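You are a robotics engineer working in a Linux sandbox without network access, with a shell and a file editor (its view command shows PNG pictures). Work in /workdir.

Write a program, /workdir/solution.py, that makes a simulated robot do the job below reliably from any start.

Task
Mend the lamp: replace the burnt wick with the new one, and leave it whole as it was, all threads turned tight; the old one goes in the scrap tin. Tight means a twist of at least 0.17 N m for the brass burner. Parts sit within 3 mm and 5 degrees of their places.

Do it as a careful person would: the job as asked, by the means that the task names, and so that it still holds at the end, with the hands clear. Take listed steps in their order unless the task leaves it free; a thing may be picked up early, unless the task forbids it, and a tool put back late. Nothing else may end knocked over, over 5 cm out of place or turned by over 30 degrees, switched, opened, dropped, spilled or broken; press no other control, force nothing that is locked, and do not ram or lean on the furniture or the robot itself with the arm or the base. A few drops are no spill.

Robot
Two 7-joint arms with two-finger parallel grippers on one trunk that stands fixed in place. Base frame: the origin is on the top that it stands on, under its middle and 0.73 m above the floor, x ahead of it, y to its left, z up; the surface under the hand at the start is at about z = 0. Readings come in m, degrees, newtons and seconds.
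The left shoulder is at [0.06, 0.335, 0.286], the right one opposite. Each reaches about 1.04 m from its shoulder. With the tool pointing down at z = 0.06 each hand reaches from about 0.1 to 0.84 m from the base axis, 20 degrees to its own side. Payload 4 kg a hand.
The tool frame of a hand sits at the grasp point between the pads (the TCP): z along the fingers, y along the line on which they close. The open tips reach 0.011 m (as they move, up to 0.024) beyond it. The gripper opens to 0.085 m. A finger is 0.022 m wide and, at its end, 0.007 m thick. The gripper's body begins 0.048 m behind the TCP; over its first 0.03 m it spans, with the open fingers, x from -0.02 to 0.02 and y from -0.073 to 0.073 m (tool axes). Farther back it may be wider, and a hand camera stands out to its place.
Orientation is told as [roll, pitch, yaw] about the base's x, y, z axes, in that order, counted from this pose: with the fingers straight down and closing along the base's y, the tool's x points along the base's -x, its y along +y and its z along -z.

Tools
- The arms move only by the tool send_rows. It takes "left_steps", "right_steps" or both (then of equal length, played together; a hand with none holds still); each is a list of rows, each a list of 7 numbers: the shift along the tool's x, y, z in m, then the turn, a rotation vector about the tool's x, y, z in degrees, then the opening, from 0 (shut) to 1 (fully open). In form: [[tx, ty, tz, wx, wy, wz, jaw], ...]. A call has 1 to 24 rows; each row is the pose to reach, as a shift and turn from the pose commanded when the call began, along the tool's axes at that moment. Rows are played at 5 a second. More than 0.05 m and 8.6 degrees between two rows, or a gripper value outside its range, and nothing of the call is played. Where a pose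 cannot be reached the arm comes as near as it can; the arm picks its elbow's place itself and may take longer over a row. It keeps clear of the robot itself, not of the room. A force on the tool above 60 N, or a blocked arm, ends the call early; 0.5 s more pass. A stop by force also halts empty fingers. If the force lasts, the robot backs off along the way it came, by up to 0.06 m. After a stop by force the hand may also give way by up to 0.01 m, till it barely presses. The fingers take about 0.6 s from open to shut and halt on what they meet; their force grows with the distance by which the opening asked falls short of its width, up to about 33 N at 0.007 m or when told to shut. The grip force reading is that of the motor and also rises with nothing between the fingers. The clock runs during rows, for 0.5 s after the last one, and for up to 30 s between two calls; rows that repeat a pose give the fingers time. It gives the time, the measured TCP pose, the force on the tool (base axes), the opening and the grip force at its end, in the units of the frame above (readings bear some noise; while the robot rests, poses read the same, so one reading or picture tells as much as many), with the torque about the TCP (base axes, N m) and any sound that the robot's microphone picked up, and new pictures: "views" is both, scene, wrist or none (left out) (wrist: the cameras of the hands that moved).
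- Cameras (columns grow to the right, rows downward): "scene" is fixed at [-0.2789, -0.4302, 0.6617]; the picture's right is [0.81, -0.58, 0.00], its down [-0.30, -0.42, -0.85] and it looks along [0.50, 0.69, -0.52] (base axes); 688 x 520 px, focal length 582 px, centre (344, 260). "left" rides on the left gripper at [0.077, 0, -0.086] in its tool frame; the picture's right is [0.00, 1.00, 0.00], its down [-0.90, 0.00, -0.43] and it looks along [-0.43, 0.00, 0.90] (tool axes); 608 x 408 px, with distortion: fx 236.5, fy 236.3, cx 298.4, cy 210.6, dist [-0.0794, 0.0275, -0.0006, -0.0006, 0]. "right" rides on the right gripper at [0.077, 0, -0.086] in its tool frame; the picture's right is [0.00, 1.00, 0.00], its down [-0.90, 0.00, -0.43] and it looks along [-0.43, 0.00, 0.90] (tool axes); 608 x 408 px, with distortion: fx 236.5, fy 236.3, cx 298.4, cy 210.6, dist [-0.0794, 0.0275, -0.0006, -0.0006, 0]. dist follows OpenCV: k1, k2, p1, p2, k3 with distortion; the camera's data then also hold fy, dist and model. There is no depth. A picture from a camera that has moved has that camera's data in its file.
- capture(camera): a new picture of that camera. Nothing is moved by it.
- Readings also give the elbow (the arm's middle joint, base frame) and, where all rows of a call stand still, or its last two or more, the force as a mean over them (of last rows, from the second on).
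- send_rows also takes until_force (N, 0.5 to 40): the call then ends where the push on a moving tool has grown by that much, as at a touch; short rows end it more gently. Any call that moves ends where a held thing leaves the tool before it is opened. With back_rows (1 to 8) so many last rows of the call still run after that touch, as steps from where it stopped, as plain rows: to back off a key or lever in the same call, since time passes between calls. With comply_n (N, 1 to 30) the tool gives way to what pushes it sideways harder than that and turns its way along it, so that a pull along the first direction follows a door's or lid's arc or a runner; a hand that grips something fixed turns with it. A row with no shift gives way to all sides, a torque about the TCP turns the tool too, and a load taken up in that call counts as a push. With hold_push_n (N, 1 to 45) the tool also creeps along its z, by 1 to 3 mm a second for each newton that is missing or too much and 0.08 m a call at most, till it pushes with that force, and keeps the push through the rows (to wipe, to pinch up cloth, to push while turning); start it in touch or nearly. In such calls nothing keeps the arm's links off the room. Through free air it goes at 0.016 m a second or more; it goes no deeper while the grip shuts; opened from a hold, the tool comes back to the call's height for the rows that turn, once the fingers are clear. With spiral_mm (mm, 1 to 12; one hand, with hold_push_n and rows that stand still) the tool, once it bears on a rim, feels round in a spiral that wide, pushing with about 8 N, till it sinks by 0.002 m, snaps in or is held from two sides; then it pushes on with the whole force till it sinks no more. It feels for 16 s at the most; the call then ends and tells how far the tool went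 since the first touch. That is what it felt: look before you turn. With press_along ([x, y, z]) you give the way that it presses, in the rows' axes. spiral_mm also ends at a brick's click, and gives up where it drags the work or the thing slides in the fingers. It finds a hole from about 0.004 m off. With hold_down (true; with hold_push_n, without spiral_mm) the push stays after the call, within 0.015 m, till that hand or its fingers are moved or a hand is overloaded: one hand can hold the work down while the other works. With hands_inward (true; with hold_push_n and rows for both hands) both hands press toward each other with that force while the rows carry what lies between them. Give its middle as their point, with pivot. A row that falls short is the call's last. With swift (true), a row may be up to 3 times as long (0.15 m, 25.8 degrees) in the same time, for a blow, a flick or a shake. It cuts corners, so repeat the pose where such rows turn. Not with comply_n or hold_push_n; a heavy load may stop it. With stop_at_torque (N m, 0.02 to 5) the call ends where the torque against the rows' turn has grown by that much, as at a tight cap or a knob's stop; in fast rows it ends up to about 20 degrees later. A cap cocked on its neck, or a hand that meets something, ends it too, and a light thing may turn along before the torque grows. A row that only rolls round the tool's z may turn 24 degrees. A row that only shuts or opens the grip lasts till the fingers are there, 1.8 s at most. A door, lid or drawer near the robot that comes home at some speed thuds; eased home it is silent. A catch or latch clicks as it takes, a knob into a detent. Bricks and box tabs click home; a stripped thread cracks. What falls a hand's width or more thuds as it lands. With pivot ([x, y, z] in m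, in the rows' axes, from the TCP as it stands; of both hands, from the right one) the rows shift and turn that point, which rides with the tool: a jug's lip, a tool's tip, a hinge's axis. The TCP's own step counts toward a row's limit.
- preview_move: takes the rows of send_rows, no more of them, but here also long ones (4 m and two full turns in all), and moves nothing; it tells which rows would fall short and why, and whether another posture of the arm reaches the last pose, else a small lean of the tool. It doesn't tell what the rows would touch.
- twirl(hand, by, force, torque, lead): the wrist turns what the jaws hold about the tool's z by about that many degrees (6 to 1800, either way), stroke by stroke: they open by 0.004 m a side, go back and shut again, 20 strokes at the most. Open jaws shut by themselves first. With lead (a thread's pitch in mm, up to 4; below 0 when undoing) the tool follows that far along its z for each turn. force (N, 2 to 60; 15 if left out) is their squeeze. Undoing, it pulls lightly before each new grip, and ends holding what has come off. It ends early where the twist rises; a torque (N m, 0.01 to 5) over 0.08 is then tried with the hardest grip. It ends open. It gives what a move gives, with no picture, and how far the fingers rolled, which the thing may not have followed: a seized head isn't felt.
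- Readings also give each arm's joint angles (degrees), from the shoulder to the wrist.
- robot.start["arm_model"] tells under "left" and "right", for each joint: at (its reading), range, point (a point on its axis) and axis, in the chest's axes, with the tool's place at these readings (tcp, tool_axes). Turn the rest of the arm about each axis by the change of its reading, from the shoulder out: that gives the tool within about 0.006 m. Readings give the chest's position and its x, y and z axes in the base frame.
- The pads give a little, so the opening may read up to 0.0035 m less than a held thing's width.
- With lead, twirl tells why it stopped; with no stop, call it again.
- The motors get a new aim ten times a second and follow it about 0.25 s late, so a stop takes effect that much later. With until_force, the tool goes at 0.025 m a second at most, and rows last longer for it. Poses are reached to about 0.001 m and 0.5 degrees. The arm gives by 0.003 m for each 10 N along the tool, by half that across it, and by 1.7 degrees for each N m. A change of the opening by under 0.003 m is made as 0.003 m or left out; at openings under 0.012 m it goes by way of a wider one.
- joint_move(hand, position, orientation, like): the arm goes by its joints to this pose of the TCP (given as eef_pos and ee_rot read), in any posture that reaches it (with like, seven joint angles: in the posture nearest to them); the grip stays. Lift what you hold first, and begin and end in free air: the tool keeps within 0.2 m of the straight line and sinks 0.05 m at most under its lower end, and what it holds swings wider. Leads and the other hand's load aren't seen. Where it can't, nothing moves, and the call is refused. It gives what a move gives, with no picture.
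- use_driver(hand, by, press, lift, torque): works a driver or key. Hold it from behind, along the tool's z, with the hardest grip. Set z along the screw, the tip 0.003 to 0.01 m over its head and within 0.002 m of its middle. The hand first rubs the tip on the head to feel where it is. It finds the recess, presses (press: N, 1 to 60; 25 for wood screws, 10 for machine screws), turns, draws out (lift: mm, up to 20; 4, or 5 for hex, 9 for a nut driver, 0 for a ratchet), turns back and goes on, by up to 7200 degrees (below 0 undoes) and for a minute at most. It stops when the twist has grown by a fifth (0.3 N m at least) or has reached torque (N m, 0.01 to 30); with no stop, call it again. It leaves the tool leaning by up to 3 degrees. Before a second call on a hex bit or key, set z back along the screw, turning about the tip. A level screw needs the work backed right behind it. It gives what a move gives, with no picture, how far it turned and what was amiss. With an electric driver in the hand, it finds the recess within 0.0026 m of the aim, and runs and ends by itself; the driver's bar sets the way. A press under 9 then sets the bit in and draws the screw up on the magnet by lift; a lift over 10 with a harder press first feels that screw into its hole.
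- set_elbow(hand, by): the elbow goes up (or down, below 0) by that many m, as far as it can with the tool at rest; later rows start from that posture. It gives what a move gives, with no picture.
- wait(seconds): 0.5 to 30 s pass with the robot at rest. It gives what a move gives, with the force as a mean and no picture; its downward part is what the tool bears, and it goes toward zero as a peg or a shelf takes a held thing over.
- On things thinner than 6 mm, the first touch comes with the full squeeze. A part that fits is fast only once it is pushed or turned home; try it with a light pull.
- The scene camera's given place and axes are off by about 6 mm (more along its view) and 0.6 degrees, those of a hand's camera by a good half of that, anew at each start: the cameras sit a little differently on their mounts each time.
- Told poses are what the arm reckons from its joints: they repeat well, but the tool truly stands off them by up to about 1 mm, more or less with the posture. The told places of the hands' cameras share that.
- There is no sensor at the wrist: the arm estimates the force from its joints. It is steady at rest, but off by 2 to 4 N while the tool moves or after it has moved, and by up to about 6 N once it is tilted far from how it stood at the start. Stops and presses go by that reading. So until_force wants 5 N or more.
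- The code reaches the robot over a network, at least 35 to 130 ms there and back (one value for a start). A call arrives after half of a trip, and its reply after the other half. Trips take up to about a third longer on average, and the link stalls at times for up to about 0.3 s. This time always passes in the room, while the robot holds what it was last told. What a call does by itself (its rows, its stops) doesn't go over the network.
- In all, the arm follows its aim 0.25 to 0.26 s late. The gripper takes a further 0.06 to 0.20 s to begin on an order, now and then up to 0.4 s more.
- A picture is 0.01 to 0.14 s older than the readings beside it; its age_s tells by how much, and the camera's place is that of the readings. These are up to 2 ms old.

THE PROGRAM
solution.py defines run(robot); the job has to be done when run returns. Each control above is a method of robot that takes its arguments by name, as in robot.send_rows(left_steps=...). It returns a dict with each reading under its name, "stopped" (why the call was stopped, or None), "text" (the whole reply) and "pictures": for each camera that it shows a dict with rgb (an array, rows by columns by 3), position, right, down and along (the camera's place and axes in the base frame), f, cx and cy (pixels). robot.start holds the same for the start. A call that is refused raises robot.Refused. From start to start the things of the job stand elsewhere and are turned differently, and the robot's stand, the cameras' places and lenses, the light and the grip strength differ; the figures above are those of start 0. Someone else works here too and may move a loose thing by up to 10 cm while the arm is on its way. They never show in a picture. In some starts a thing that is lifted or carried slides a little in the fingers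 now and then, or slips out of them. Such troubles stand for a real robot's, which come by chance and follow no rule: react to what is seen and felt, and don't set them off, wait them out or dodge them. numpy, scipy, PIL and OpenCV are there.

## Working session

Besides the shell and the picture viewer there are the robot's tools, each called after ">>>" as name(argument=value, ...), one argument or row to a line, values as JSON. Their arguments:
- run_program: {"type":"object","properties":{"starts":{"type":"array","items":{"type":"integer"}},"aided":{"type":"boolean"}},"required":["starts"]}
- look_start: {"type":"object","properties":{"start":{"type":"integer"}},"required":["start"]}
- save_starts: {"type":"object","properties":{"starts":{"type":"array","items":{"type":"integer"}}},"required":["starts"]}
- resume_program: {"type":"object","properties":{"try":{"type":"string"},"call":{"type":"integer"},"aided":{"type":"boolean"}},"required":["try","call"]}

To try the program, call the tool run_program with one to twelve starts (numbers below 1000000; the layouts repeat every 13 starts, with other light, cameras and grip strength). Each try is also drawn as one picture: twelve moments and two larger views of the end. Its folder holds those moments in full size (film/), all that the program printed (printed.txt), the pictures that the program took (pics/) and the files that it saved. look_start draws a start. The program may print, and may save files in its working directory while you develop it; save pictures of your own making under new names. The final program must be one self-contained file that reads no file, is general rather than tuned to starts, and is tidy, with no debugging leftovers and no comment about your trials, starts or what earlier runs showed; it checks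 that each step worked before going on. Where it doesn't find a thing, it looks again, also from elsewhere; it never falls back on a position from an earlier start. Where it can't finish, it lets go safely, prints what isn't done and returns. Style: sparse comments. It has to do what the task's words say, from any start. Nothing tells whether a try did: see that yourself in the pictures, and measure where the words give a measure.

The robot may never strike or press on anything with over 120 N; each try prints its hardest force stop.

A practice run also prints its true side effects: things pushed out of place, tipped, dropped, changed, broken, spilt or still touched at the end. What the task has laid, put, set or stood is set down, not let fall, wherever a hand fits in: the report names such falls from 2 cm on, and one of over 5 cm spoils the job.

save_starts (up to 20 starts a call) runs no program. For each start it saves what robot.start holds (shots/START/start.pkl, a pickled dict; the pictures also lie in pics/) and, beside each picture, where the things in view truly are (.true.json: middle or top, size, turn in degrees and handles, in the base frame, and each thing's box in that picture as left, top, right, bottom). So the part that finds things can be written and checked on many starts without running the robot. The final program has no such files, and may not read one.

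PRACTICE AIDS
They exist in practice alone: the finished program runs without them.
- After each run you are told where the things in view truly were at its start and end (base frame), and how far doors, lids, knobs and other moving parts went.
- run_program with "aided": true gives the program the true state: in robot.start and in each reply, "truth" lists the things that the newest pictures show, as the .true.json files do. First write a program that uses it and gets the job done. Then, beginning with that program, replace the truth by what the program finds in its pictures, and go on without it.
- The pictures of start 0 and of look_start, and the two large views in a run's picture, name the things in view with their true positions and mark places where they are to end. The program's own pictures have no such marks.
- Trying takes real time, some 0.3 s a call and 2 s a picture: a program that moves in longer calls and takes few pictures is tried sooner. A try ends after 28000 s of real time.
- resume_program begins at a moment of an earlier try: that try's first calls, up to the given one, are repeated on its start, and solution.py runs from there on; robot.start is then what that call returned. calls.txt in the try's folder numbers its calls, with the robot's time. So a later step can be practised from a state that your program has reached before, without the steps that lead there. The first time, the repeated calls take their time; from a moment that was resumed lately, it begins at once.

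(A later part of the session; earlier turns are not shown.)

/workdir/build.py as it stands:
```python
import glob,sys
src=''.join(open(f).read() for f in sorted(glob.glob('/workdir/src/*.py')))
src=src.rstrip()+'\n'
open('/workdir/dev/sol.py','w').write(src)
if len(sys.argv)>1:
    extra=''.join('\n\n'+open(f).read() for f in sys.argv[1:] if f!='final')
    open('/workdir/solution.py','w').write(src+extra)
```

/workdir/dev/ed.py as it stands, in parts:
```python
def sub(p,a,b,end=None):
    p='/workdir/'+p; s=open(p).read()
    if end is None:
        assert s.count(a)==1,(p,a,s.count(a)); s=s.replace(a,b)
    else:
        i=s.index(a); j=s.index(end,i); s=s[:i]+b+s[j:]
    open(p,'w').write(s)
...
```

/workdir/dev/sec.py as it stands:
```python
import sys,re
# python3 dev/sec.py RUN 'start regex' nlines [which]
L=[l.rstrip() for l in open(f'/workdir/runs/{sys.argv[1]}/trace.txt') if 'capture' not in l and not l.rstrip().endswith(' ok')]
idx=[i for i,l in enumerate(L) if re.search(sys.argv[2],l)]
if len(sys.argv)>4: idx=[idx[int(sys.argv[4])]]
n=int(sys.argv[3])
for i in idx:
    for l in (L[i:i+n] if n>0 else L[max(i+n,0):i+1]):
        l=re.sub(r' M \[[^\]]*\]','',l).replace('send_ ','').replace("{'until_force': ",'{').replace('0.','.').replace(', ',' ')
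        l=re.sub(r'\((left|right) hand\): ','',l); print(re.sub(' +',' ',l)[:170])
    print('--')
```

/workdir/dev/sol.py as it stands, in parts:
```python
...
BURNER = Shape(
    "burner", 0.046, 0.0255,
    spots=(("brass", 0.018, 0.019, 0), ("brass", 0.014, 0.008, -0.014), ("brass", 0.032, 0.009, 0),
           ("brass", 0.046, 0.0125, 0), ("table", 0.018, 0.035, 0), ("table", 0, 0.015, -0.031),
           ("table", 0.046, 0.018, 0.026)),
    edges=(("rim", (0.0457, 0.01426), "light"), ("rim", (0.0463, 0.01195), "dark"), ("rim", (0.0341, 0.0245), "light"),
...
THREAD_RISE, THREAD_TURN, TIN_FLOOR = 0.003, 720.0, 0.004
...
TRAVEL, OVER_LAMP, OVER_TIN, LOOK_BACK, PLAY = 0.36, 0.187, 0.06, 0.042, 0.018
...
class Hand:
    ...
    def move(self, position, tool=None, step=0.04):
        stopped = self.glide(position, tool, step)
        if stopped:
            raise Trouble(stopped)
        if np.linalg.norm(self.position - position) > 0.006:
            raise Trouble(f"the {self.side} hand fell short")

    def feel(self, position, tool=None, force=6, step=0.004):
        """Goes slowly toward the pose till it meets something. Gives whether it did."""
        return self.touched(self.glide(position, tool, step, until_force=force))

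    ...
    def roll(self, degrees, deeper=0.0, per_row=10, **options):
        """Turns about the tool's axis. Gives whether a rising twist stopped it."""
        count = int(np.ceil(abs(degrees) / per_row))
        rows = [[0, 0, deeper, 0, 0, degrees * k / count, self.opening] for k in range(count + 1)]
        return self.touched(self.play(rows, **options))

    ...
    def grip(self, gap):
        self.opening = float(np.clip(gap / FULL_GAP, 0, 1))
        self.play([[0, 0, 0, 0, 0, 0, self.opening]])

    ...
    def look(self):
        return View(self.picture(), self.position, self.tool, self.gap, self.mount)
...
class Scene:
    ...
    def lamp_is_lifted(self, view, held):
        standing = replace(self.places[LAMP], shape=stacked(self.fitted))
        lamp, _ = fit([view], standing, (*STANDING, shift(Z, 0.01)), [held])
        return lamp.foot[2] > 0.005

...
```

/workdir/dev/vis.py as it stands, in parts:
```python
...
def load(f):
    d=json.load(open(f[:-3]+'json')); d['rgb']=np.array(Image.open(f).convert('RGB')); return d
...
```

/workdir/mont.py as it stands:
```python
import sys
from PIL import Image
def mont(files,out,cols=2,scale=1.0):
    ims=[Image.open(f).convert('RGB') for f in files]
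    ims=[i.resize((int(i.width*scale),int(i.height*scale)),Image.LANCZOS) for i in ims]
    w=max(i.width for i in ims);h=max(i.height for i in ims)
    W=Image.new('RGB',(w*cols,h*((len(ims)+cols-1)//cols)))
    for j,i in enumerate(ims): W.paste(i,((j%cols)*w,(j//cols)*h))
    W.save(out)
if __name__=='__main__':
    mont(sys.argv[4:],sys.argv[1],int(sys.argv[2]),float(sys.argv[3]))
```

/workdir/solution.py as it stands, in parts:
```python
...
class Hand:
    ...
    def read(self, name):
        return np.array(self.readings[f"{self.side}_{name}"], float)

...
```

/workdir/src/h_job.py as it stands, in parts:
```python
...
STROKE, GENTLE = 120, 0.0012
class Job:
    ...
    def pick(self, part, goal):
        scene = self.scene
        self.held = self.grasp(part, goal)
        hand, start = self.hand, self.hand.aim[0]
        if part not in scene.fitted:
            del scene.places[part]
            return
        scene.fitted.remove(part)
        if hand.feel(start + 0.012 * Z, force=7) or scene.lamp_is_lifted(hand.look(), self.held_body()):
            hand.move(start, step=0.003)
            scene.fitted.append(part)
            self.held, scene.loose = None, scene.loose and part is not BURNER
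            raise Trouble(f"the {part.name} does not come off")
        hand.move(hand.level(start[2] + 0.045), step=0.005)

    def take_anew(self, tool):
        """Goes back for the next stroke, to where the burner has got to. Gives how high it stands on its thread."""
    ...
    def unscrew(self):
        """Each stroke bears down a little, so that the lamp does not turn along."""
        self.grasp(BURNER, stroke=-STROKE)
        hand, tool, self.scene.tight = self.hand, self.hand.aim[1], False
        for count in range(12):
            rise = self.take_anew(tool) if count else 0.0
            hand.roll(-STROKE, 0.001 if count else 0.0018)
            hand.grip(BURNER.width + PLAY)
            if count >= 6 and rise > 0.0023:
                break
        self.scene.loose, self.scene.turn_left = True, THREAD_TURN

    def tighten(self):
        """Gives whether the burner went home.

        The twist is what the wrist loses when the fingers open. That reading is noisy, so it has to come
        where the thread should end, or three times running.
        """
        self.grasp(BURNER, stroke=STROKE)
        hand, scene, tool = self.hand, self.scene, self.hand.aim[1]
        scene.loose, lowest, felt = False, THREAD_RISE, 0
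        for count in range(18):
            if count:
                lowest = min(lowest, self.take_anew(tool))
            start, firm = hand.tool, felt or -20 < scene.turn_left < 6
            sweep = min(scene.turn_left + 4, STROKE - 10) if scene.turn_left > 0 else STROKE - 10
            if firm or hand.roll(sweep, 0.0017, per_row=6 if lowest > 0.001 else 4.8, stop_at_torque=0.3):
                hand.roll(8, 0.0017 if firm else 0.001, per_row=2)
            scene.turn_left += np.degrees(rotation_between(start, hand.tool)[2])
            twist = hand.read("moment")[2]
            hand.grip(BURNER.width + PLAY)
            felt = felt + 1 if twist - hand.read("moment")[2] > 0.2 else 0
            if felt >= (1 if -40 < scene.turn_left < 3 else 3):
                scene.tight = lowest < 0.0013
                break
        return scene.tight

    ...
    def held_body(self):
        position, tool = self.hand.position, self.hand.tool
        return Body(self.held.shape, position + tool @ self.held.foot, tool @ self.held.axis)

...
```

```bash
cd /workdir && grep -l "does not come off" runs/02[2-6]*/trace.txt; for r in $(grep -l "does not come off" runs/02[3-5]*/trace.txt | cut -d/ -f2); do echo $r; python3 dev/sec.py $r 'does not come off' -7 0; done
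```

```text
runs/023_start41/trace.txt
runs/023_start46/trace.txt
runs/024_start64/trace.txt
runs/025_start69/trace.txt
runs/026_start84/trace.txt
023_start41
 fit ['157_right'] lamp@[.1284 .1345 .0] ax[.001 .001 1.0] moved [-.1 .1 .0] sup .74
 [158] 271s r n1 [.1285 .134 .2036] [-.1 .2 -3.1] F [.8 -.8 .5] gap .0688
 [159] 275s r n16 {7} [.1283 .1349 .1409] [-.1 .2 -3.1] F [1.0 .7 -.7] gap .0688
 fit ['160_right'] lamp@[.1282 .1345 .0001] ax[-.0 .001 1.0] moved [-.3 -.1 .1] sup .70
 [161] 277s r n1 [.1282 .1346 .1411] [-.1 .2 -3.1] F [1.0 .7 -.8] gap .0509
 [162] 278s r n4 {7} [.1281 .1348 .1411] [-.1 .2 -3.1] F [1.7 .3 -.3] gap .0509 STOP row 3 touch; the commanded pose now lies on the row's line as far along as the tool g
 [163] 279s r n1 [.1286 .1346 .1411] [-.2 .3 -3.1] F [.2 .2 -.4] gap .0509
!! Trouble the burner does not come off
--
023_start46
 fit ['175_right'] lamp@[.207 .1788 .0001] ax[.001 -.002 1.0] moved [.1 .3 .1] sup .76
 [176] 320s r n1 [.2068 .1783 .2036] [.0 .1 -45.1] F [1.1 .4 .8] gap .0689
 [177] 323s r n16 {7} [.207 .179 .141] [.0 .1 -45.1] F [-1.3 -1.0 1.2] gap .0689
 fit ['178_right'] lamp@[.2071 .1783 -.0003] ax[-.002 .001 1.0] moved [-.3 -.2 -.3] sup .63
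 [179] 325s r n1 [.2067 .1789 .1415] [-.1 .1 -45.0] F [-2.3 -1.1 .8] gap .05
 [180] 326s r n4 {7} [.2072 .179 .1415] [-.1 .1 -45.1] F [-.4 -.6 2.2] gap .05 STOP row 3 touch; the commanded pose now lies on the row's line as far along as the tool go
 [181] 327s r n1 [.207 .1784 .1415] [-.1 .2 -45.0] F [-.3 1.2 1.4] gap .05
!! Trouble the burner does not come off
--
024_start64
 fit ['151_right'] lamp@[.1413 .033 -.0] ax[.001 .0 1.0] moved [-.1 -.2 -.0] sup .78
 [152] 266s r n1 [.1414 .033 .2035] [-.1 -.1 164.9] F [1.5 1.5 -2.1] gap .0689
 [153] 269s r n16 {7} [.1415 .0327 .1404] [.0 -.1 164.9] F [-1.1 1.9 -3.0] gap .0689
 fit ['154_right'] lamp@[.1414 .0329 -.0001] ax[.001 .001 1.0] moved [.1 -.1 -.1] sup .67
 [155] 271s r n1 [.1416 .0328 .1406] [.0 -.1 164.9] F [-1.1 2.0 -2.8] gap .0504
 [156] 272s r n4 {7} [.1416 .0328 .1406] [.0 -.1 164.9] F [-1.5 2.7 -.9] gap .0504 STOP row 3 touch; the commanded pose now lies on the row's line as far along as the too
 [157] 273s r n1 [.1416 .0328 .1406] [.0 -.1 164.9] F [-1.5 2.8 -.9] gap .0504
!! Trouble the burner does not come off
--
025_start69
 fit ['155_right'] lamp@[.1511 .0406 .0] ax[-.0 -.001 1.0] moved [.1 -.0 .0] sup .75
 [156] 264s r n1 [.1508 .0405 .2036] [-.1 -.1 -179.9] F [-.1 -.4 -1.1] gap .0686
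 [157] 268s r n16 {7} [.1511 .0405 .1408] [-.1 -.1 -179.9] F [.1 1.8 -.4] gap .0686
 fit ['158_right'] lamp@[.1514 .0408 .0001] ax[.001 -.002 1.0] moved [.3 .1 .1] sup .62
 [159] 270s r n1 [.1512 .0407 .141] [-.1 -.1 -179.9] F [-.2 1.6 -.2] gap .0492
 [160] 271s r n4 {7} [.1512 .0407 .141] [-.1 -.1 -179.9] F [-.1 .0 .1] gap .0492 STOP row 3 touch; the commanded pose now lies on the row's line as far along as the tool 
 [161] 272s r n1 [.1512 .0407 .141] [-.1 -.1 -179.9] F [.0 .2 .1] gap .0492
!! Trouble the burner does not come off
--
```

```bash
cd /workdir && python3 dev/sec.py 026_start84 'does not come off' -8 0; python3 dev/sec.py 026_start84 'does not come off' 26 0
```

```text
 fit ['134_right' '137_right' '141_right'] lamp@[.0187 -.1503 -.0] ax[-.002 -.001 1.0] moved [.3 -.1 -.0] sup .74 mount [2.4 1.2 -.7 3.0 2.6 .2]
 fit ['143_right'] lamp@[.0183 -.1504 .0] ax[-.001 .0 1.0] moved [-.2 -.1 .0] sup .71
 [144] 273s r n1 [.026 -.1366 .204] [.0 -13.9 -12.1] F [.9 -1.4 .1] gap .0691
 [145] 277s r n17 {7} [.0176 -.1508 .1407] [.1 -14.0 -12.1] F [1.0 -.8 2.1] gap .0691
 fit ['146_right'] lamp@[.0187 -.1508 .0002] ax[-.001 .001 1.0] moved [.5 -.3 .2] sup .67
 [147] 279s r n1 [.0179 -.1506 .1408] [.0 -14.0 -12.0] F [.7 -.8 1.8] gap .0492
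 [148] 281s r n4 {7} [.018 -.1509 .1523] [.0 -13.9 -12.0] F [1.0 -1.1 -1.9] gap .0492 STOP row 4 touch; the commanded pose now lies on the row's line as far along as the 
 [149] 282s r n4 [.0185 -.1498 .1454] [.2 -14.2 -12.0] F [.7 -3.6 16.0] gap .0492
!! Trouble the burner does not come off
--
!! Trouble the burner does not come off
> recover t=282
 [150] 284s r n1 [.0185 -.1498 .1454] [.2 -14.2 -12.0] F [-.6 -1.1 1.6] gap .0648
 [151] 285s r n6 [.0186 -.1489 .3599] [.1 -14.0 -12.0] F [.9 -.2 .3] gap .0648
> unscrew t=285
> grasp burner t=285
> ways_to_hold burner@[.0185 -.1507 .1122] ax[-.001 .001 1.0] t=285
 ways [(.38 'l') (.39 'l') (.47 'l') (.54 'l') (.56 'l')] cpu .3
 [152] 290s joint r [.3205 -.3652 .6143] [-.2 25.0 172.1] F [2.2 -.1 .1] gap .0648
 [153] 297s joint l [.0181 -.1503 .3605] [.1 .1 -45.0] F [4.1 -1.3 -.9] gap .0691
 [155] 298s l n1 [.0184 -.1503 .3606] [.1 .1 -44.9] F [4.2 -1.3 -.9] gap .0691
 [157] 300s l n4 [.0181 -.1503 .2006] [.1 .1 -45.0] F [2.4 -.8 .3] gap .0691
 fit ['158_left'] lamp@[.0184 -.1504 -.0] ax[-.0 .001 1.0] moved [-.1 .4 -.0] sup .80
 [159] 301s l n1 [.0184 -.1503 .2012] [.1 .0 -44.9] F [2.5 -.8 .0] gap .0691
 [160] 304s l n16 {7} [.0184 -.1499 .1382] [.2 .1 -44.9] F [2.0 -2.9 -.9] gap .0691
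 fit ['161_left'] lamp@[.0188 -.1504 -.0002] ax[-.001 .002 1.0] moved [.3 -.1 -.2] sup .68
 [162] 306s l n1 [.0183 -.15 .1383] [.1 .1 -44.9] F [1.9 -2.8 -.6] gap .0508
 [163] 310s l n13 [.0184 -.1504 .137] [.1 .0 75.2] F [.8 -.8 -.3] gap .0504
 [164] 312s l n1 [.0183 -.1502 .1359] [.1 .0 75.2] F [.9 -.5 .2] gap .0684
 [165] 315s l n15 [.0182 -.15 .136] [.1 -.2 -45.1] F [.6 .8 -1.0] gap .0684
 fit ['166_left'] lamp@[.0184 -.151 -.0002] ax[-.001 .003 1.0] moved [-.4 -.7 -.2] sup .68
> burner_rise t=315
 -> burner_rise .0034
 [167] 316s l n1 [.0182 -.1504 .1413] [.0 -.2 -44.9] F [.9 .2 -2.4] gap .0684
 [168] 318s l n1 [.0182 -.1504 .1414] [-.1 -.2 -44.9] F [1.2 -.4 -1.5] gap .0504
 [169] 321s l n13 [.0182 -.1507 .1413] [-.3 -.1 75.3] F [1.4 -1.8 .7] gap .0504
--
```

```bash
cd /workdir && python3 dev/un.py 026_start84 | cut -c1-260; grep -n "tight\b" src/g_scene.py; sed -n 1,40p src/g_scene.py
```

```text
runs/026_start84
 shut z138.3 M-0.07 F(2,-3,-0.6) g50.8 29.8N; roll120 z137.0 M-0.04 F(1,-1,-0.3) g50.4; open z135.9 M-0.08 F(1,-0,0.2) g68.4; [(-97.0, 140.0, 0.138)]
 shut z141.4 M-0.03 F(1,-0,-1.5) g50.4 29.7N; roll120 z141.3 M-0.08 F(1,-2,0.7) g50.4; open z140.1 M0.05 F(1,-1,-1.7) g68.4; [(24.0, 140.0, 0.138)]
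 shut z140.7 M0.04 F(-0,-1,-1.9) g50.4 29.3N; roll120 z140.7 M-0.04 F(2,-0,2.8) g50.4; open z139.6 M-0.05 F(2,-1,0.4) g68.4; [(144.0, 140.0, 0.138)]
 shut z141.8 M-0.15 F(3,1,-1.4) g50.4 29.2N; roll120 z141.8 M0.07 F(-0,-1,2.3) g50.4; open z140.7 M0.12 F(-0,-0,-0.4) g68.4; [(-96.0, 140.0, 0.138)]
 shut z140.7 M-0.14 F(1,0,-0.4) g49.9 29.2N; roll120 z140.7 M0.04 F(1,-1,2.0) g49.9; open z139.9 M0.03 F(0,-2,-0.5) g69.1; [(24.0, 140.0, 0.138)]
 shut z140.8 M0.05 F(2,-1,-0.3) g49.9 29.7N; roll120 z140.8 M-0.03 F(2,-1,1.3) g49.9; open z139.6 M0.11 F(2,-1,-0.3) g69.1; [(145.0, 140.0, 0.138)]
 shut z141.1 M-0.08 F(3,0,1.8) g49.9 30.3N; roll120 z140.9 M-0.02 F(1,-0,2.3) g49.9; open z139.9 M-0.07 F(2,-2,-0.6) g69.1; [(-95.0, 140.0, 0.138)]
['0.0034', '0.003', '0.0039', '0.0032', '0.003', '0.0032']
12:        self.tight, self.loose, self.scrapped = True, False, False
# ---------------------------------------------------------------- what is where


class Scene:
    """places: the things on the table. fitted: the parts on the lamp, from the bottom up."""

    def __init__(self):
        self.ground = Ground()
        self.places, self.bumps = {}, []
        self.missing = [LAMP, TIN, NEW_WICK]
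        self.fitted = [OLD_WICK, BURNER, CHIMNEY]
        self.tight, self.loose, self.scrapped = True, False, False
        self.turn_left = 0.0

    @property
    def tin_floor(self):
        return at_height(self.places[TIN].middle, TIN_FLOOR)

    def seat(self, part):
        rise = THREAD_RISE if part is BURNER and self.loose else 0.0
        return Body(part, self.places[LAMP].point(part.seat + rise), self.places[LAMP].axis)

    def body(self, part):
        return self.seat(part) if part in self.fitted else self.places[part]

    def lose(self, thing):
        if thing in self.fitted:
            self.fitted.remove(thing)
        if thing not in self.missing:
            self.missing.append(thing)

    def forget(self, part):
        self.places.pop(part, None)
        self.missing = [thing for thing in self.missing if thing is not part]

    def scrap(self):
        self.forget(OLD_WICK)
        self.scrapped = True

    def posts(self, without=None):
```

```bash
cd /workdir && cat > dev/minz.py <<'E'
import pickle,sys,glob,numpy as np
for d in sorted(sum((glob.glob('runs/'+a) for a in sys.argv[1:]),[])):
    G=pickle.load(open(d+'/log.pkl','rb')); out=[]
    TR=[(n,o['oil lamp base']['yaw']) for n,t in G['truth'] for o in [{x['name']:x for x in t}] if 'oil lamp base' in o]
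    for n,name,k,r in G['replies']:
        side='left' if 'left_steps' in k else 'right' if 'right_steps' in k else None
        if name!='send_rows': continue
        rows=np.array(k[side+'_steps']); z=r[side+'_eef_pos'][2]
        if abs(rows[-1,5])>30 and z<.15 and z>.12:
            a=[y for m,y in TR if m<n][-1:]; b=[y for m,y in TR if m>n][:1]
            out.append((round(z*1000,1),'s' if rows[-1,6]==0 else 'o',int(rows[-1,5]),(b[0]-a[0]) if a and b else None))
    print(d[5:], [o for o in sorted(out,key=lambda o:o[0]) if o[1]=='s'][:3], [o for o in sorted(out,key=lambda o:o[0]) if o[1]=='o'][:1])
E
python3 dev/minz.py '026*'; python3 dev/minz.py '025*' '024*' | cut -c1-100; grep -n "BURNER = " -A8 src/b_shapes.py; grep -n "LAMP = " -A8 src/b_shapes.py; grep -n "THREAD" src/*.py | head
```

```text
026_start68 [(137.6, 's', 56, -5.0), (138.1, 's', 110, 0.0), (138.4, 's', 110, 0.0)] [(136.4, 'o', 119, 0.0)]
026_start77 [(137.6, 's', 110, 0.0), (138.2, 's', 64, 0.0), (138.3, 's', -120, 0.0)] [(136.1, 'o', 120, 0.0)]
026_start78 [(137.7, 's', 64, 0.0), (138.4, 's', -120, 0.0), (138.4, 's', 110, 0.0)] [(136.5, 'o', 119, 0.0)]
026_start79 [(137.9, 's', 65, 0.0), (138.3, 's', 110, 0.0), (138.4, 's', 110, 0.0)] [(136.5, 'o', 119, 0.0)]
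026_start80 [(138.1, 's', 110, 0.0), (138.2, 's', 110, 0.0), (138.5, 's', 110, 0.0)] [(136.2, 'o', 119, 0.0)]
026_start81 [(137.4, 's', 110, 0.0), (138.3, 's', -120, 0.0), (138.4, 's', 110, 0.0)] [(135.9, 'o', 119, 0.0)]
026_start82 [(138.2, 's', 64, 1.0), (138.5, 's', -120, 0.0), (138.5, 's', 110, -1.0)] [(136.1, 'o', 120, 0.0)]
026_start83 [(138.0, 's', 64, 0.0), (138.2, 's', 110, 0.0), (138.8, 's', 110, 0.0)] [(136.6, 'o', 119, 0.0)]
026_start84 [(137.0, 's', -120, 95.0), (138.6, 's', -120, 0.0), (139.3, 's', -120, 0.0)] [(136.0, 'o', 119, 95.0)]
026_start85 [(137.9, 's', 110, 0.0), (138.2, 's', -120, 0.0), (138.2, 's', 110, 0.0)] [(136.1, 'o', 119, 0.0)]
026_start86 [(138.1, 's', 110, 0.0), (138.1, 's', 64, 0.0), (138.7, 's', -120, 0.0)] [(136.2, 'o', 119, 0.0)]
026_start87 [(138.1, 's', 110, 0.0), (138.3, 's', 110, 0.0), (138.4, 's', 34, 0.0)] [(135.9, 'o', 119, 0.0)]
024_start53 [(137.9, 's', 110, None), (137.9, 's', 110, None), (137.9, 's', 110, None)] [(136.3, 'o'
024_start54 [(137.4, 's', 110, None), (137.8, 's', 110, None), (138.1, 's', 110, None)] [(136.2, 'o'
024_start55 [(137.9, 's', 110, None), (138.3, 's', 110, None), (138.5, 's', -120, None)] [(136.5, 'o
024_start56 [(138.2, 's', 110, None), (138.3, 's', 110, None), (138.3, 's', 110, None)] [(136.1, 'o'
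024_start57 [(137.8, 's', 110, None), (138.0, 's', 110, None), (138.3, 's', 110, None)] [(136.3, 'o'
024_start58 [(137.8, 's', 110, None), (137.9, 's', 110, None), (138.5, 's', -120, None)] [(136.2, 'o
024_start59 [(137.4, 's', 110, None), (137.8, 's', 110, None), (138.3, 's', 110, None)] [(136.1, 'o'
024_start60 [(138.0, 's', 110, None), (138.6, 's', 110, None), (138.7, 's', 110, None)] [(136.4, 'o'
024_start61 [(138.3, 's', 110, None), (138.3, 's', 110, None), (138.5, 's', 110, None)] [(135.7, 'o'
024_start62 [(138.0, 's', 110, None), (138.0, 's', 110, None), (138.2, 's', 110, None)] [(136.0, 'o'
024_start63 [(137.5, 's', 110, None), (137.9, 's', 110, None), (138.3, 's', 110, None)] [(136.1, 'o'
024_start64 [(137.5, 's', 110, None), (137.6, 's', 110, None), (138.1, 's', -120, None)] [(135.7, 'o
025_start65 [(137.4, 's', 110, None), (137.6, 's', 110, None), (138.1, 's', -120, None)] [(136.6, 'o
025_start66 [(138.0, 's', 110, None), (138.3, 's', -120, None), (138.3, 's', 110, None)] [(135.6, 'o
025_start67 [(137.9, 's', 110, None), (138.1, 's', -120, None), (138.1, 's', 110, None)] [(136.3, 'o
025_start68 [(137.7, 's', 110, None), (138.2, 's', 110, None), (138.9, 's', -120, None)] [(135.9, 'o
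025_start69 [(137.8, 's', 110, None), (137.9, 's', 110, None), (138.0, 's', 110, None)] [(136.0, 'o'
025_start70 [(137.9, 's', 110, None), (137.9, 's', 110, None), (138.3, 's', 110, None)] [(136.2, 'o'
025_start71 [(137.6, 's', 110, None), (138.3, 's', 110, None), (138.5, 's', 110, None)] [(136.0, 'o'
025_start72 [(137.8, 's', 110, None), (138.4, 's', 110, None), (138.6, 's', -120, None)] [(136.4, 'o
025_start73 [(137.9, 's', 110, None), (137.9, 's', 110, None), (138.1, 's', 110, None)] [(135.8, 'o'
025_start74 [(138.0, 's', 110, None), (138.3, 's', -120, None), (138.3, 's', 110, None)] [(136.0, 'o
025_start75 [(137.4, 's', 110, None), (137.9, 's', 110, None), (138.0, 's', 110, None)] [(136.1, 'o'
025_start76 [(137.9, 's', 110, None), (137.9, 's', 110, None), (138.4, 's', -120, None)] [(135.7, 'o
84:BURNER = Shape(
85-    "burner", 0.046, 0.0255,
86-    spots=(("brass", 0.018, 0.019, 0), ("brass", 0.014, 0.008, -0.014), ("brass", 0.032, 0.009, 0),
87-           ("brass", 0.046, 0.0125, 0), ("table", 0.018, 0.035, 0), ("table", 0, 0.015, -0.031),
88-           ("table", 0.046, 0.018, 0.026)),
89-    edges=(("rim", (0.0457, 0.01426), "light"), ("rim", (0.0463, 0.01195), "dark"), ("rim", (0.0341, 0.0245), "light"),
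90-           ("side", (0.028, 0.043, 0.0143, 0.0141), "any"), ("rim", (0.0228, 0.0255), "light"),
91-           ("rim", (0.0155, 0.0257), "brass")),
92-    outline=(("end", (0.0, 0.0185), "brass"), ("side", (0.001, 0.013, 0.0185, 0.0185), "brass"),
109:LAMP = Shape(
110-    "lamp", 0.162, 0.064,
111-    spots=(("red", 0.069, 0.047, 0), ("red", 0.069, 0.036, -0.025), ("red", 0.069, 0.012, -0.038),
112-           ("red", 0.069, 0.043, 0.015), ("brass", 0.112, 0.016, -0.006), ("table", 0.069, 0.066, 0.015),
113-           ("table", 0.069, 0.05, 0.045), ("table", 0, 0.073, -0.02), ("table", 0, 0.035, -0.068)),
114-    edges=(("rim", (0.003, 0.064), "shadow"), ("ball", (0.0688, 0.0549, 0.0293), "red"),
115-           ("rim", (0.1014, 0.022), "light"), ("rim", (0.162, 0.0065), "light")),
116-    solids=((0.060, 0.078, 0.0535), (0.050, 0.088, 0.044), (0.088, 0.1115, 0.018), (0.112, 0.160, 0.007)),
117-    likely=0.5)
src/b_shapes.py:125:THREAD_RISE, THREAD_TURN, TIN_FLOOR = 0.003, 720.0, 0.004
src/g_scene.py:20:        rise = THREAD_RISE if part is BURNER and self.loose else 0.0
src/h_job.py:371:        self.scene.loose, self.scene.turn_left = True, THREAD_TURN
src/h_job.py:381:        scene.loose, lowest, felt = False, THREAD_RISE, 0
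```

```bash
cd /workdir && ls runs/026_start84/pics | sed -n 1,200p | grep -E "^(15|16|17)" | grep png; python3 mont.py tmp/m.png 2 1.0 runs/026_start84/pics/161_left.png runs/026_start84/pics/166_left.png
```

```text
158_right.png
162_right.png
165_right.png
169_right.png
172_right.png
175_right.pngTraceback (most recent call last):
  File "/workdir/mont.py", line 11, in <module>
    mont(sys.argv[4:],sys.argv[1],int(sys.argv[2]),float(sys.argv[3]))
    ~~~~^^^^^^^^^^^^^^^^^^^^^^^^^^^^^^^^^^^^^^^^^^^^^^^^^^^^^^^^^^^^^^
  File "/workdir/mont.py", line 4, in mont
    ims=[Image.open(f).convert('RGB') for f in files]
         ~~~~~~~~~~^^^
    fp = builtins.open(filename, "rb")
FileNotFoundError: [Errno 2] No such file or directory: 'runs/026_start84/pics/161_left.png'
```

View /workdir/tmp/m.png

```text
The path /workdir/tmp/m.png does not exist. Please provide a valid path.
```

```bash
cd /workdir && ls runs/026_start84/pics | grep png | tr '\n' ' '; grep -n "def view" -A14 dev/vis.py | head -40
```

```text
000_left.png 000_right.png 000_scene.png 001_left.png 002_right.png 003_left.png 004_right.png 014_left.png 018_left.png 022_left.png 027_right.png 031_right.png 035_right.png 043_left.png 045_left.png 049_left.png 054_left.png 056_left.png 060_left.png 063_left.png 068_left.png 074_left.png 081_left.png 089_left.png 091_left.png 094_left.png 099_left.png 101_left.png 105_left.png 111_left.png 118_left.png 125_left.png 132_left.png 139_left.png 146_left.png 158_right.png 162_right.png 165_right.png 169_right.png 172_right.png 175_right.png 186_left.png 188_left.png 191_left.png 197_left.png 204_left.png 210_left.png 217_left.png 223_left.png 230_left.png 242_right.png 246_right.png 249_right.png 253_right.png 255_right.png 258_right.png 262_right.png 266_right.png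 281_left.png 283_left.png 288_left.png 291_left.png 294_left.png 298_right.png 302_right.png 305_right.png 308_right.png 311_right.png 315_right.png 320_left.png 323_left.png 327_left.png 94:    def view(s,tag,mount=None):
95-        tag=s.tag(tag); m=s.meta[tag]; d=load(s.file[tag]); v=S.View(d,m['tcp'],m['tool'],m['gap'],mount if isinstance(mount,S.Mount) else s.mount(tag,mount)); v.d=d; v.tag=tag; return v
96-    def mount(s,tag,offset=None):
97-        m=s.meta[s.tag(tag)]; o=S.Mount(load(s.file[s.tag(tag)]),m['tcp'],m['tool']); o.place=m.get('place',o.place); o.axes=m.get('axes',o.axes); o.offset=(m['offset'] if offset is None else offset).copy(); return o
98-    def job(s,n):
99-        "the Job as it was at the last step that began at or before call n"
100-        st=[x for x in s.L['states'] if x['n']<=n][-1]; B=lambda b:b and (S.Body(S.TIN,b[1]+[-.06,0,.013],S.X) if b[0]=='tin' and b[2][2]>.9 else S.Body(SH[b[0]],b[1],b[2]))
101-        class Rb:
102-            start=st['readings']; Refused=RuntimeError
103-            def capture(self,camera): return {'pictures':{camera:load(s.file['000_'+camera])}}
104-        j=S.Job(Rb()); c=j.scene; c.places={SH[b[0]]:B(b) for b in st['places']}; c.missing=[SH[x] for x in st['missing']]; c.fitted=[SH[x] for x in st['fitted']]; vars(c).update(st['flags'])
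105-        for k,v in st['ground'].items(): a=getattr(c.ground,k); a[:]=np.unpackbits(v)[:a.size].reshape(a.shape)
106-        c.ground.settle(c.posts()); j.held=B(st['held']); j.regrip=st['regrip']
107-        for h,d in zip(j.hands,st['hands']):
108-            h.aim,h.opening=d['aim'],d['opening']; vars(h.mount).update(d['mount'])
```

```bash
cd /workdir && python3 mont.py tmp/m.png 2 1.0 runs/026_start84/pics/175_right.png runs/026_start84/pics/188_left.png runs/026_start84/pics/191_left.png runs/026_start84/pics/197_left.png
```

```text
(no output)
```

View /workdir/tmp/m.png

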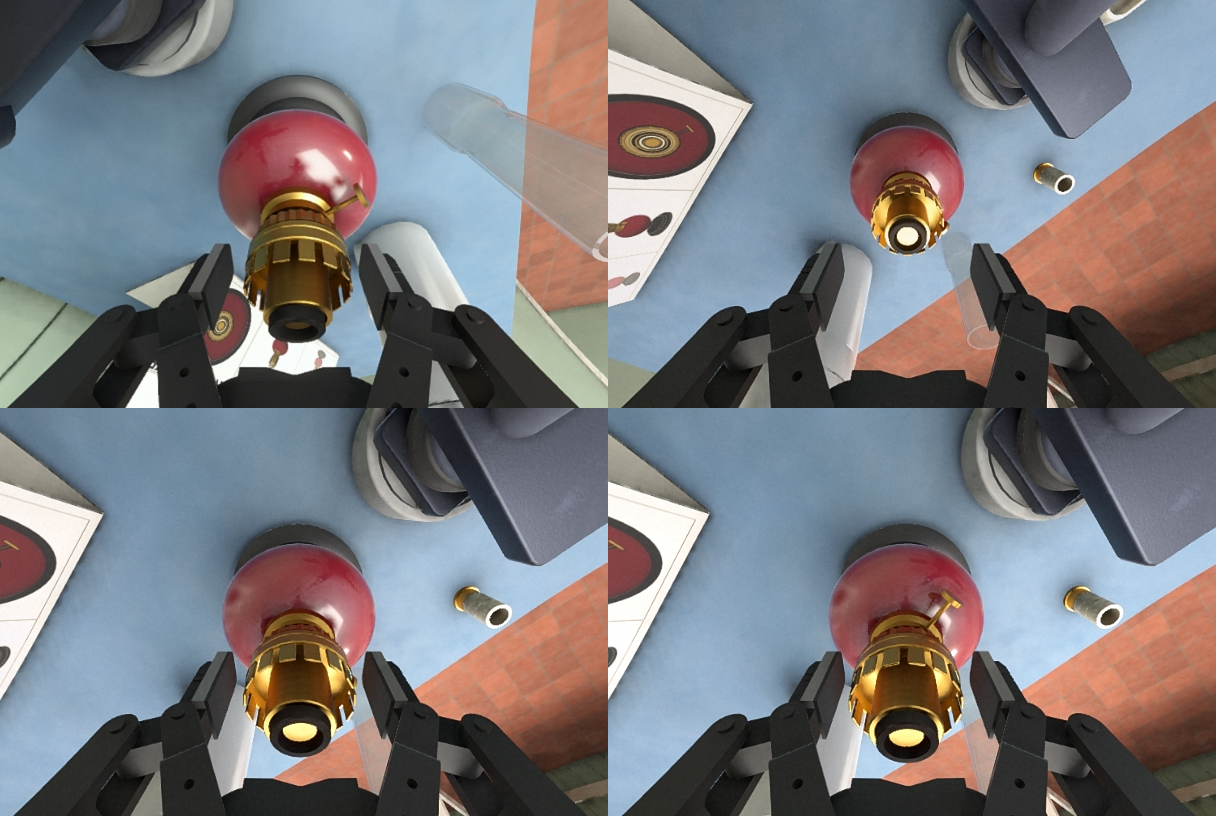

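```bash
cd /workdir && cat > dev/e40.py <<'E'
from ed import *
sub(H,'''        if hand.feel(start + 0.012 * Z, force=7) or scene.lamp_is_lifted(hand.look(), self.held_body()):
            hand.move(start, step=0.003)
''','''        held_back = all(hand.feel(start + 0.012 * Z, force=7) for _ in range(2))  # one touch may be noise
        if held_back or scene.lamp_is_lifted(hand.look(), self.held_body()):
            hand.feel(start, step=GENTLE)
''')
sub(H,'''        hand, tool, self.scene.tight = self.hand, self.hand.aim[1], False
        for count in range(12):
            rise = self.take_anew(tool) if count else 0.0
            hand.roll(-STROKE, 0.001 if count else 0.0018)
            hand.grip(BURNER.width + PLAY)
            if count >= 6 and rise > 0.0023:
                break
        self.scene.loose, self.scene.turn_left = True, THREAD_TURN
''','''        hand, scene, tool = self.hand, self.scene, self.hand.aim[1]
        if scene.tight:
            scene.tight = False
            hand.roll(-STROKE, 0.0018)
        hand.grip(BURNER.width + PLAY)
        for count in range(11):
            rise = self.take_anew(tool)
            hand.roll(-STROKE, 0.001)
            hand.grip(BURNER.width + PLAY)
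            if count >= 5 and rise > 0.0023:
                break
        scene.loose, scene.turn_left = True, THREAD_TURN
''')
E
python3 dev/e40.py && grep -n "def unscrew" -A18 src/h_job.py; for r in 023_start41 023_start46 024_start64 025_start69; do grep "^>\|^!!" runs/$r/trace.txt | grep -v "ways_to\|on_seat\|burner_rise\|refine\|calibr\|grasp\|lamp_is" | sed -n 5,22p | cut -c1-60 | tr '\n' ';'; echo; python3 dev/un.py $r | tail -1; done
```

```text
362:    def unscrew(self):
363-        """Each stroke bears down a little, so that the lamp does not turn along."""
364-        self.grasp(BURNER, stroke=-STROKE)
365-        hand, scene, tool = self.hand, self.scene, self.hand.aim[1]
366-        if scene.tight:
367-            scene.tight = False
368-            hand.roll(-STROKE, 0.0018)
369-        hand.grip(BURNER.width + PLAY)
370-        for count in range(11):
371-            rise = self.take_anew(tool)
372-            hand.roll(-STROKE, 0.001)
373-            hand.grip(BURNER.width + PLAY)
374-            if count >= 5 and rise > 0.0023:
375-                break
376-        scene.loose, scene.turn_left = True, THREAD_TURN
377-
378-    def tighten(self):
379-        """Gives whether the burner went home.
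380-
> unscrew t=119;> pick burner t=216;!! Trouble stopped in row 6 (right hand): the held thing lef;> recover t=241;> place t=242;!! Trouble dropped for the test;> recover t=248;> survey t=252;> look_on_lamp t=252;> pick burner t=259;!! Trouble the burner does not come off;> recover t=279;> unscrew t=282;> pick burner t=370;> place t=397;> set_down burner t=406;> pick old wick tin t=414;> place tin t=464;
['0.0027', '0.0035', '0.0032', '0.0034', '0.0032', '0.0032']
> recover t=103;> survey t=107;> look_on_lamp t=107;> unscrew t=158;> pick burner t=261;!! Trouble stopped in row 7 (right hand): the held thing lef;> recover t=289;> place t=290;!! Trouble stopped in row 2 (right hand): the held thing lef;> recover t=292;> survey t=296;> look_on_lamp t=296;> pick burner t=306;!! Trouble the burner does not come off;> recover t=327;> unscrew t=330;> pick burner t=419;> place t=446;
['0.0033', '0.0026', '0.0029', '0.0037', '0.0025', '0.0036']
> unscrew t=114;> pick burner t=207;!! Trouble stopped in row 7 (right hand): the held thing lef;> recover t=235;> survey t=238;> look_on_lamp t=238;> pick burner t=246;!! Trouble the burner does not come off;> recover t=273;> unscrew t=276;> pick burner t=362;> place t=387;> set_down burner t=395;> pick old wick tin t=403;> place tin t=447;> set_down old wick tin t=455;> shows_in_tin t=464;> pick new wick lamp t=464;
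['0.0026', '0.003', '0.0029', '0.0029', '0.0028', '0.0028']
> unscrew t=114;> pick burner t=206;> place t=234;!! Trouble stopped in row 1 (right hand): the held thing lef;> recover t=237;> survey t=240;> look_on_lamp t=240;> pick burner t=247;!! Trouble the burner does not come off;> recover t=272;> unscrew t=274;> pick burner t=360;> place t=386;> set_down burner t=394;> pick old wick tin t=401;> place tin t=431;> set_down old wick tin t=438;> shows_in_tin t=448;
['0.0026', '0.0027', '0.0029', '0.0027', '0.0026', '0.0025']
```

```bash
cd /workdir && python3 build.py dev/trace.py && python3 -c "import ast;ast.parse(open('solution.py').read())" && rm -rf tmp/src_027 && cp -r src tmp/src_027
```

```text
(no output)
```

>>> run_program(
  starts=[84,64,88,89,90,91,92,93,94,95,96,97],
  aided=true,
)

```text
start 84: the program ran to its end; ended at 690 s after 383 calls; force stops 0; side effects: none; picture: runs/027_start84/film.png
truly, at the start (base frame, m): oil lamp base middle [0.019, -0.15, 0.081], turned 45.0 degrees; new wick middle [0.147, -0.03, 0.023], turned -10.0 degrees; glass chimney middle [0.019, -0.15, 0.203], turned 45.0 degrees; brass burner middle [0.019, -0.15, 0.135], turned 45.0 degrees; paraffin scrap top [0.015, 0.15, 0.004], turned 84.0 degrees
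truly, at the end (base frame, m): oil lamp base middle [0.019, -0.15, 0.081], turned 41.0 degrees; new wick middle [0.019, -0.15, 0.143], turned -154.0 degrees; glass chimney middle [0.018, -0.15, 0.203], turned -39.0 degrees; brass burner middle [0.019, -0.15, 0.135], turned -9.0 degrees; burnt wick middle [0.014, 0.15, 0.027], turned 5.0 degrees; paraffin scrap top [0.015, 0.15, 0.004], turned 84.0 degrees
Trying again: the chimney has slid in the fingers
The lamp is mended.
clock 690 calls 383 cpu 62

start 64: the program ran to its end; ended at 556 s after 329 calls; force stops 0; side effects: none; picture: runs/027_start64/film.png
truly, at the start (base frame, m): oil lamp base middle [0.141, 0.033, 0.081], turned -70.0 degrees; new wick middle [0.241, -0.162, 0.023], turned 161.0 degrees; glass chimney middle [0.141, 0.033, 0.203], turned -70.0 degrees; brass burner middle [0.141, 0.033, 0.135], turned -70.0 degrees; burnt wick middle [0.141, 0.033, 0.143], turned -70.0 degrees; paraffin scrap top [0.067, -0.148, 0.004], turned -2.0 degrees; lamp leaflet middle [0.462, 0.258, 0.133], turned -107.0 degrees
truly, at the end (base frame, m): oil lamp base middle [0.14, 0.033, 0.081], turned -73.0 degrees; new wick middle [0.14, 0.034, 0.143], turned 17.0 degrees; glass chimney middle [0.141, 0.033, 0.203], turned 11.0 degrees; brass burner middle [0.14, 0.033, 0.135], turned 90.0 degrees; burnt wick middle [0.067, -0.148, 0.027], turned -70.0 degrees; paraffin scrap top [0.067, -0.148, 0.004], turned -2.0 degrees
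The lamp is mended.
clock 556 calls 329 cpu 43

start 88: the program ran to its end; ended at 539 s after 331 calls; force stops 0; side effects: none; picture: runs/027_start88/film.png
truly, at the start (base frame, m): oil lamp base middle [0.328, -0.057, 0.081], turned -85.0 degrees; new wick middle [0.158, -0.121, 0.023], turned -114.0 degrees; glass chimney middle [0.328, -0.057, 0.203], turned -85.0 degrees; brass burner middle [0.328, -0.057, 0.135], turned -85.0 degrees; burnt wick middle [0.328, -0.057, 0.143], turned -85.0 degrees; paraffin scrap top [0.02, -0.17, 0.004], turned 73.0 degrees
truly, at the end (base frame, m): oil lamp base middle [0.328, -0.057, 0.081], turned -87.0 degrees; new wick middle [0.328, -0.057, 0.143], turned -31.0 degrees; glass chimney middle [0.329, -0.057, 0.203], turned -85.0 degrees; brass burner middle [0.328, -0.057, 0.135], turned 68.0 degrees; burnt wick middle [0.021, -0.171, 0.027], turned -124.0 degrees; paraffin scrap top [0.02, -0.17, 0.004], turned 73.0 degrees
The lamp is mended.
clock 539 calls 331 cpu 48

start 89: the program ran to its end; ended at 573 s after 327 calls; force stops 0; side effects: none; picture: runs/027_start89/film.png
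truly, at the start (base frame, m): oil lamp base middle [0.135, 0.187, 0.081], turned -68.0 degrees; new wick middle [0.208, -0.036, 0.023], turned -48.0 degrees; glass chimney middle [0.135, 0.187, 0.203], turned -68.0 degrees; brass burner middle [0.135, 0.187, 0.135], turned -68.0 degrees; burnt wick middle [0.135, 0.187, 0.143], turned -68.0 degrees; paraffin scrap top [0.135, -0.2, 0.004], turned -96.0 degrees; lamp leaflet middle [0.379, 0.278, 0.133], turned -76.0 degrees
truly, at the end (base frame, m): oil lamp base middle [0.135, 0.187, 0.081], turned -68.0 degrees; new wick middle [0.135, 0.188, 0.143], turned -8.0 degrees; glass chimney middle [0.135, 0.188, 0.203], turned -68.0 degrees; brass burner middle [0.135, 0.187, 0.135], turned 93.0 degrees; burnt wick middle [0.134, -0.2, 0.027], turned 68.0 degrees; paraffin scrap top [0.135, -0.2, 0.004], turned -96.0 degrees
The lamp is mended.
clock 573 calls 327 cpu 49

start 90: the program ran to its end; ended at 585 s after 340 calls; force stops 0; side effects: none; picture: runs/027_start90/film.png
truly, at the start (base frame, m): oil lamp base middle [0.141, 0.033, 0.081], turned -70.0 degrees; new wick middle [0.241, -0.162, 0.023], turned 161.0 degrees; glass chimney middle [0.141, 0.033, 0.203], turned -70.0 degrees; brass burner middle [0.141, 0.033, 0.135], turned -70.0 degrees; burnt wick middle [0.141, 0.033, 0.143], turned -70.0 degrees; paraffin scrap top [0.067, -0.148, 0.004], turned -2.0 degrees; lamp leaflet middle [0.462, 0.258, 0.133], turned -107.0 degrees
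truly, at the end (base frame, m): oil lamp base middle [0.141, 0.032, 0.081], turned -70.0 degrees; new wick middle [0.14, 0.032, 0.143], turned 26.0 degrees; glass chimney middle [0.141, 0.032, 0.203], turned 155.0 degrees; brass burner middle [0.141, 0.032, 0.135], turned -123.0 degrees; burnt wick middle [0.067, -0.148, 0.027], turned -70.0 degrees; paraffin scrap top [0.067, -0.148, 0.004], turned -2.0 degrees
The lamp is mended.
clock 585 calls 340 cpu 44

start 91: the program ran to its end; ended at 519 s after 314 calls; force stops 0; side effects: none; picture: runs/027_start91/film.png
truly, at the start (base frame, m): oil lamp base middle [0.122, 0.166, 0.081], turned -65.0 degrees; new wick middle [0.242, 0.047, 0.023], turned 43.0 degrees; glass chimney middle [0.122, 0.166, 0.203], turned -65.0 degrees; brass burner middle [0.122, 0.166, 0.135], turned -65.0 degrees; burnt wick middle [0.122, 0.166, 0.143], turned -65.0 degrees; paraffin scrap top [0.193, -0.07, 0.004], turned -56.0 degrees; lamp leaflet middle [0.454, 0.275, 0.133], turned -99.0 degrees
truly, at the end (base frame, m): oil lamp base middle [0.123, 0.166, 0.081], turned -68.0 degrees; new wick middle [0.123, 0.167, 0.143], turned 126.0 degrees; glass chimney middle [0.123, 0.166, 0.203], turned -65.0 degrees; brass burner middle [0.123, 0.166, 0.135], turned 13.0 degrees; burnt wick middle [0.193, -0.069, 0.027], turned -65.0 degrees; paraffin scrap top [0.193, -0.07, 0.004], turned -56.0 degrees
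The lamp is mended.
clock 519 calls 314 cpu 46

start 92: the program ran to its end; ended at 570 s after 346 calls; force stops 0; side effects: none; picture: runs/027_start92/film.png
truly, at the start (base frame, m): oil lamp base middle [0.245, 0.257, 0.081], turned -136.0 degrees; new wick middle [0.128, 0.081, 0.023], turned 145.0 degrees; glass chimney middle [0.245, 0.257, 0.203], turned -136.0 degrees; brass burner middle [0.245, 0.257, 0.135], turned -136.0 degrees; burnt wick middle [0.245, 0.257, 0.143], turned -136.0 degrees; paraffin scrap top [0.054, 0.191, 0.004], turned -69.0 degrees; lamp leaflet middle [0.342, 0.64, 0.133], turned -109.0 degrees
truly, at the end (base frame, m): oil lamp base middle [0.245, 0.257, 0.081], turned -137.0 degrees; new wick middle [0.245, 0.257, 0.143], turned 59.0 degrees; glass chimney middle [0.244, 0.257, 0.203], turned -51.0 degrees; brass burner middle [0.245, 0.257, 0.135], turned -143.0 degrees; burnt wick middle [0.054, 0.191, 0.027], turned -105.0 degrees; paraffin scrap top [0.054, 0.191, 0.004], turned -69.0 degrees
The lamp is mended.
clock 570 calls 346 cpu 48

start 93: the program ran to its end; ended at 574 s after 344 calls; force stops 0; side effects: none; picture: runs/027_start93/film.png
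truly, at the start (base frame, m): oil lamp base middle [0.13, 0.139, 0.081], turned -127.0 degrees; new wick middle [0.169, -0.094, 0.023], turned -83.0 degrees; glass chimney middle [0.13, 0.139, 0.203], turned -127.0 degrees; brass burner middle [0.13, 0.139, 0.135], turned -127.0 degrees; burnt wick middle [0.13, 0.139, 0.143], turned -127.0 degrees; paraffin scrap top [0.135, -0.2, 0.004], turned -96.0 degrees; lamp leaflet middle [0.449, 0.289, 0.133], turned -105.0 degrees
truly, at the end (base frame, m): oil lamp base middle [0.13, 0.139, 0.081], turned -127.0 degrees; new wick middle [0.13, 0.138, 0.143], turned 142.0 degrees; glass chimney middle [0.13, 0.139, 0.203], turned -87.0 degrees; brass burner middle [0.13, 0.139, 0.135], turned -3.0 degrees; burnt wick middle [0.135, -0.2, 0.027], turned 8.0 degrees; paraffin scrap top [0.135, -0.2, 0.004], turned -96.0 degrees
The lamp is mended.
clock 574 calls 344 cpu 51

start 94: the program ran to its end; ended at 582 s after 345 calls; force stops 0; side effects: none; picture: runs/027_start94/film.png
truly, at the start (base frame, m): oil lamp base middle [0.172, 0.213, 0.081], turned -99.0 degrees; new wick middle [0.137, 0.011, 0.023], turned -180.0 degrees; glass chimney middle [0.172, 0.213, 0.203], turned -99.0 degrees; brass burner middle [0.172, 0.213, 0.135], turned -99.0 degrees; burnt wick middle [0.172, 0.213, 0.143], turned -99.0 degrees; paraffin scrap top [0.135, -0.2, 0.004], turned -96.0 degrees; lamp leaflet middle [0.439, 0.427, 0.133], turned -95.0 degrees
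truly, at the end (base frame, m): oil lamp base middle [0.172, 0.213, 0.081], turned -101.0 degrees; new wick middle [0.171, 0.213, 0.143], turned -136.0 degrees; glass chimney middle [0.171, 0.212, 0.203], turned -96.0 degrees; brass burner middle [0.172, 0.213, 0.135], turned 28.0 degrees; burnt wick middle [0.135, -0.2, 0.027], turned 38.0 degrees; paraffin scrap top [0.135, -0.2, 0.004], turned -96.0 degrees
The lamp is mended.
clock 582 calls 345 cpu 47

start 95: the program ran to its end; ended at 624 s after 315 calls; force stops 0; side effects: none; picture: runs/027_start95/film.png
truly, at the start (base frame, m): oil lamp base middle [0.151, 0.041, 0.081], turned 136.0 degrees; new wick middle [0.039, 0.216, 0.023], turned -168.0 degrees; glass chimney middle [0.151, 0.041, 0.203], turned 136.0 degrees; brass burner middle [0.151, 0.041, 0.135], turned 136.0 degrees; burnt wick middle [0.151, 0.041, 0.143], turned 136.0 degrees; paraffin scrap top [0.226, 0.296, 0.004], turned -112.0 degrees
truly, at the end (base frame, m): oil lamp base middle [0.151, 0.04, 0.081], turned 136.0 degrees; new wick middle [0.039, 0.216, 0.023], turned -168.0 degrees; glass chimney middle [0.239, -0.075, 0.075], turned 136.0 degrees; brass burner middle [0.24, 0.15, 0.023], turned -105.0 degrees; burnt wick middle [0.051, 0.165, 0.013], turned 77.0 degrees; paraffin scrap top [0.226, 0.296, 0.004], turned -112.0 degrees
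Trying again: the lamp is not to be seen
Trying again: the lamp is not to be seen
Trying again: the lamp is not to be seen
Trying again: a bad grip on the old wick
Trying again: no way to the tin
Stopping: nowhere to take the old wick
Not done: old wick into the tin, new wick onto the lamp, burner onto the lamp, chimney onto the lamp, burner tight
clock 624 calls 315 cpu 75

start 96: the program ran to its end; ended at 611 s after 341 calls; force stops 0; side effects: none; picture: runs/027_start96/film.png
truly, at the start (base frame, m): oil lamp base middle [0.176, 0.165, 0.081], turned -95.0 degrees; new wick middle [0.161, 0.056, 0.023], turned -25.0 degrees; glass chimney middle [0.176, 0.165, 0.203], turned -95.0 degrees; brass burner middle [0.176, 0.165, 0.135], turned -95.0 degrees; burnt wick middle [0.176, 0.165, 0.143], turned -95.0 degrees; paraffin scrap top [0.135, -0.1, 0.004], turned -96.0 degrees; lamp leaflet middle [0.41, 0.438, 0.133], turned -77.0 degrees
truly, at the end (base frame, m): oil lamp base middle [0.176, 0.165, 0.081], turned -97.0 degrees; new wick middle [0.176, 0.165, 0.143], turned -114.0 degrees; glass chimney middle [0.176, 0.164, 0.203], turned -14.0 degrees; brass burner middle [0.176, 0.165, 0.135], turned -161.0 degrees; burnt wick middle [0.135, -0.101, 0.027], turned 41.0 degrees; paraffin scrap top [0.135, -0.1, 0.004], turned -96.0 degrees
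Trying again: the new wick has moved
The lamp is mended.
clock 611 calls 341 cpu 52

start 97: the program ran to its end; ended at 663 s after 378 calls; force stops 0; side effects: none; picture: runs/027_start97/film.png
truly, at the start (base frame, m): oil lamp base middle [0.019, -0.15, 0.081], turned 45.0 degrees; new wick middle [0.147, -0.03, 0.023], turned -10.0 degrees; glass chimney middle [0.019, -0.15, 0.203], turned 45.0 degrees; brass burner middle [0.019, -0.15, 0.135], turned 45.0 degrees; burnt wick middle [0.019, -0.15, 0.143], turned 45.0 degrees; paraffin scrap top [0.015, 0.15, 0.004], turned 84.0 degrees
truly, at the end (base frame, m): oil lamp base middle [0.019, -0.15, 0.081], turned 38.0 degrees; new wick middle [0.02, -0.15, 0.143], turned -151.0 degrees; glass chimney middle [0.019, -0.15, 0.203], turned 45.0 degrees; brass burner middle [0.019, -0.15, 0.135], turned -18.0 degrees; burnt wick middle [0.015, 0.15, 0.027], turned 5.0 degrees; paraffin scrap top [0.015, 0.15, 0.004], turned 84.0 degrees
The lamp is mended.
clock 663 calls 378 cpu 57
```

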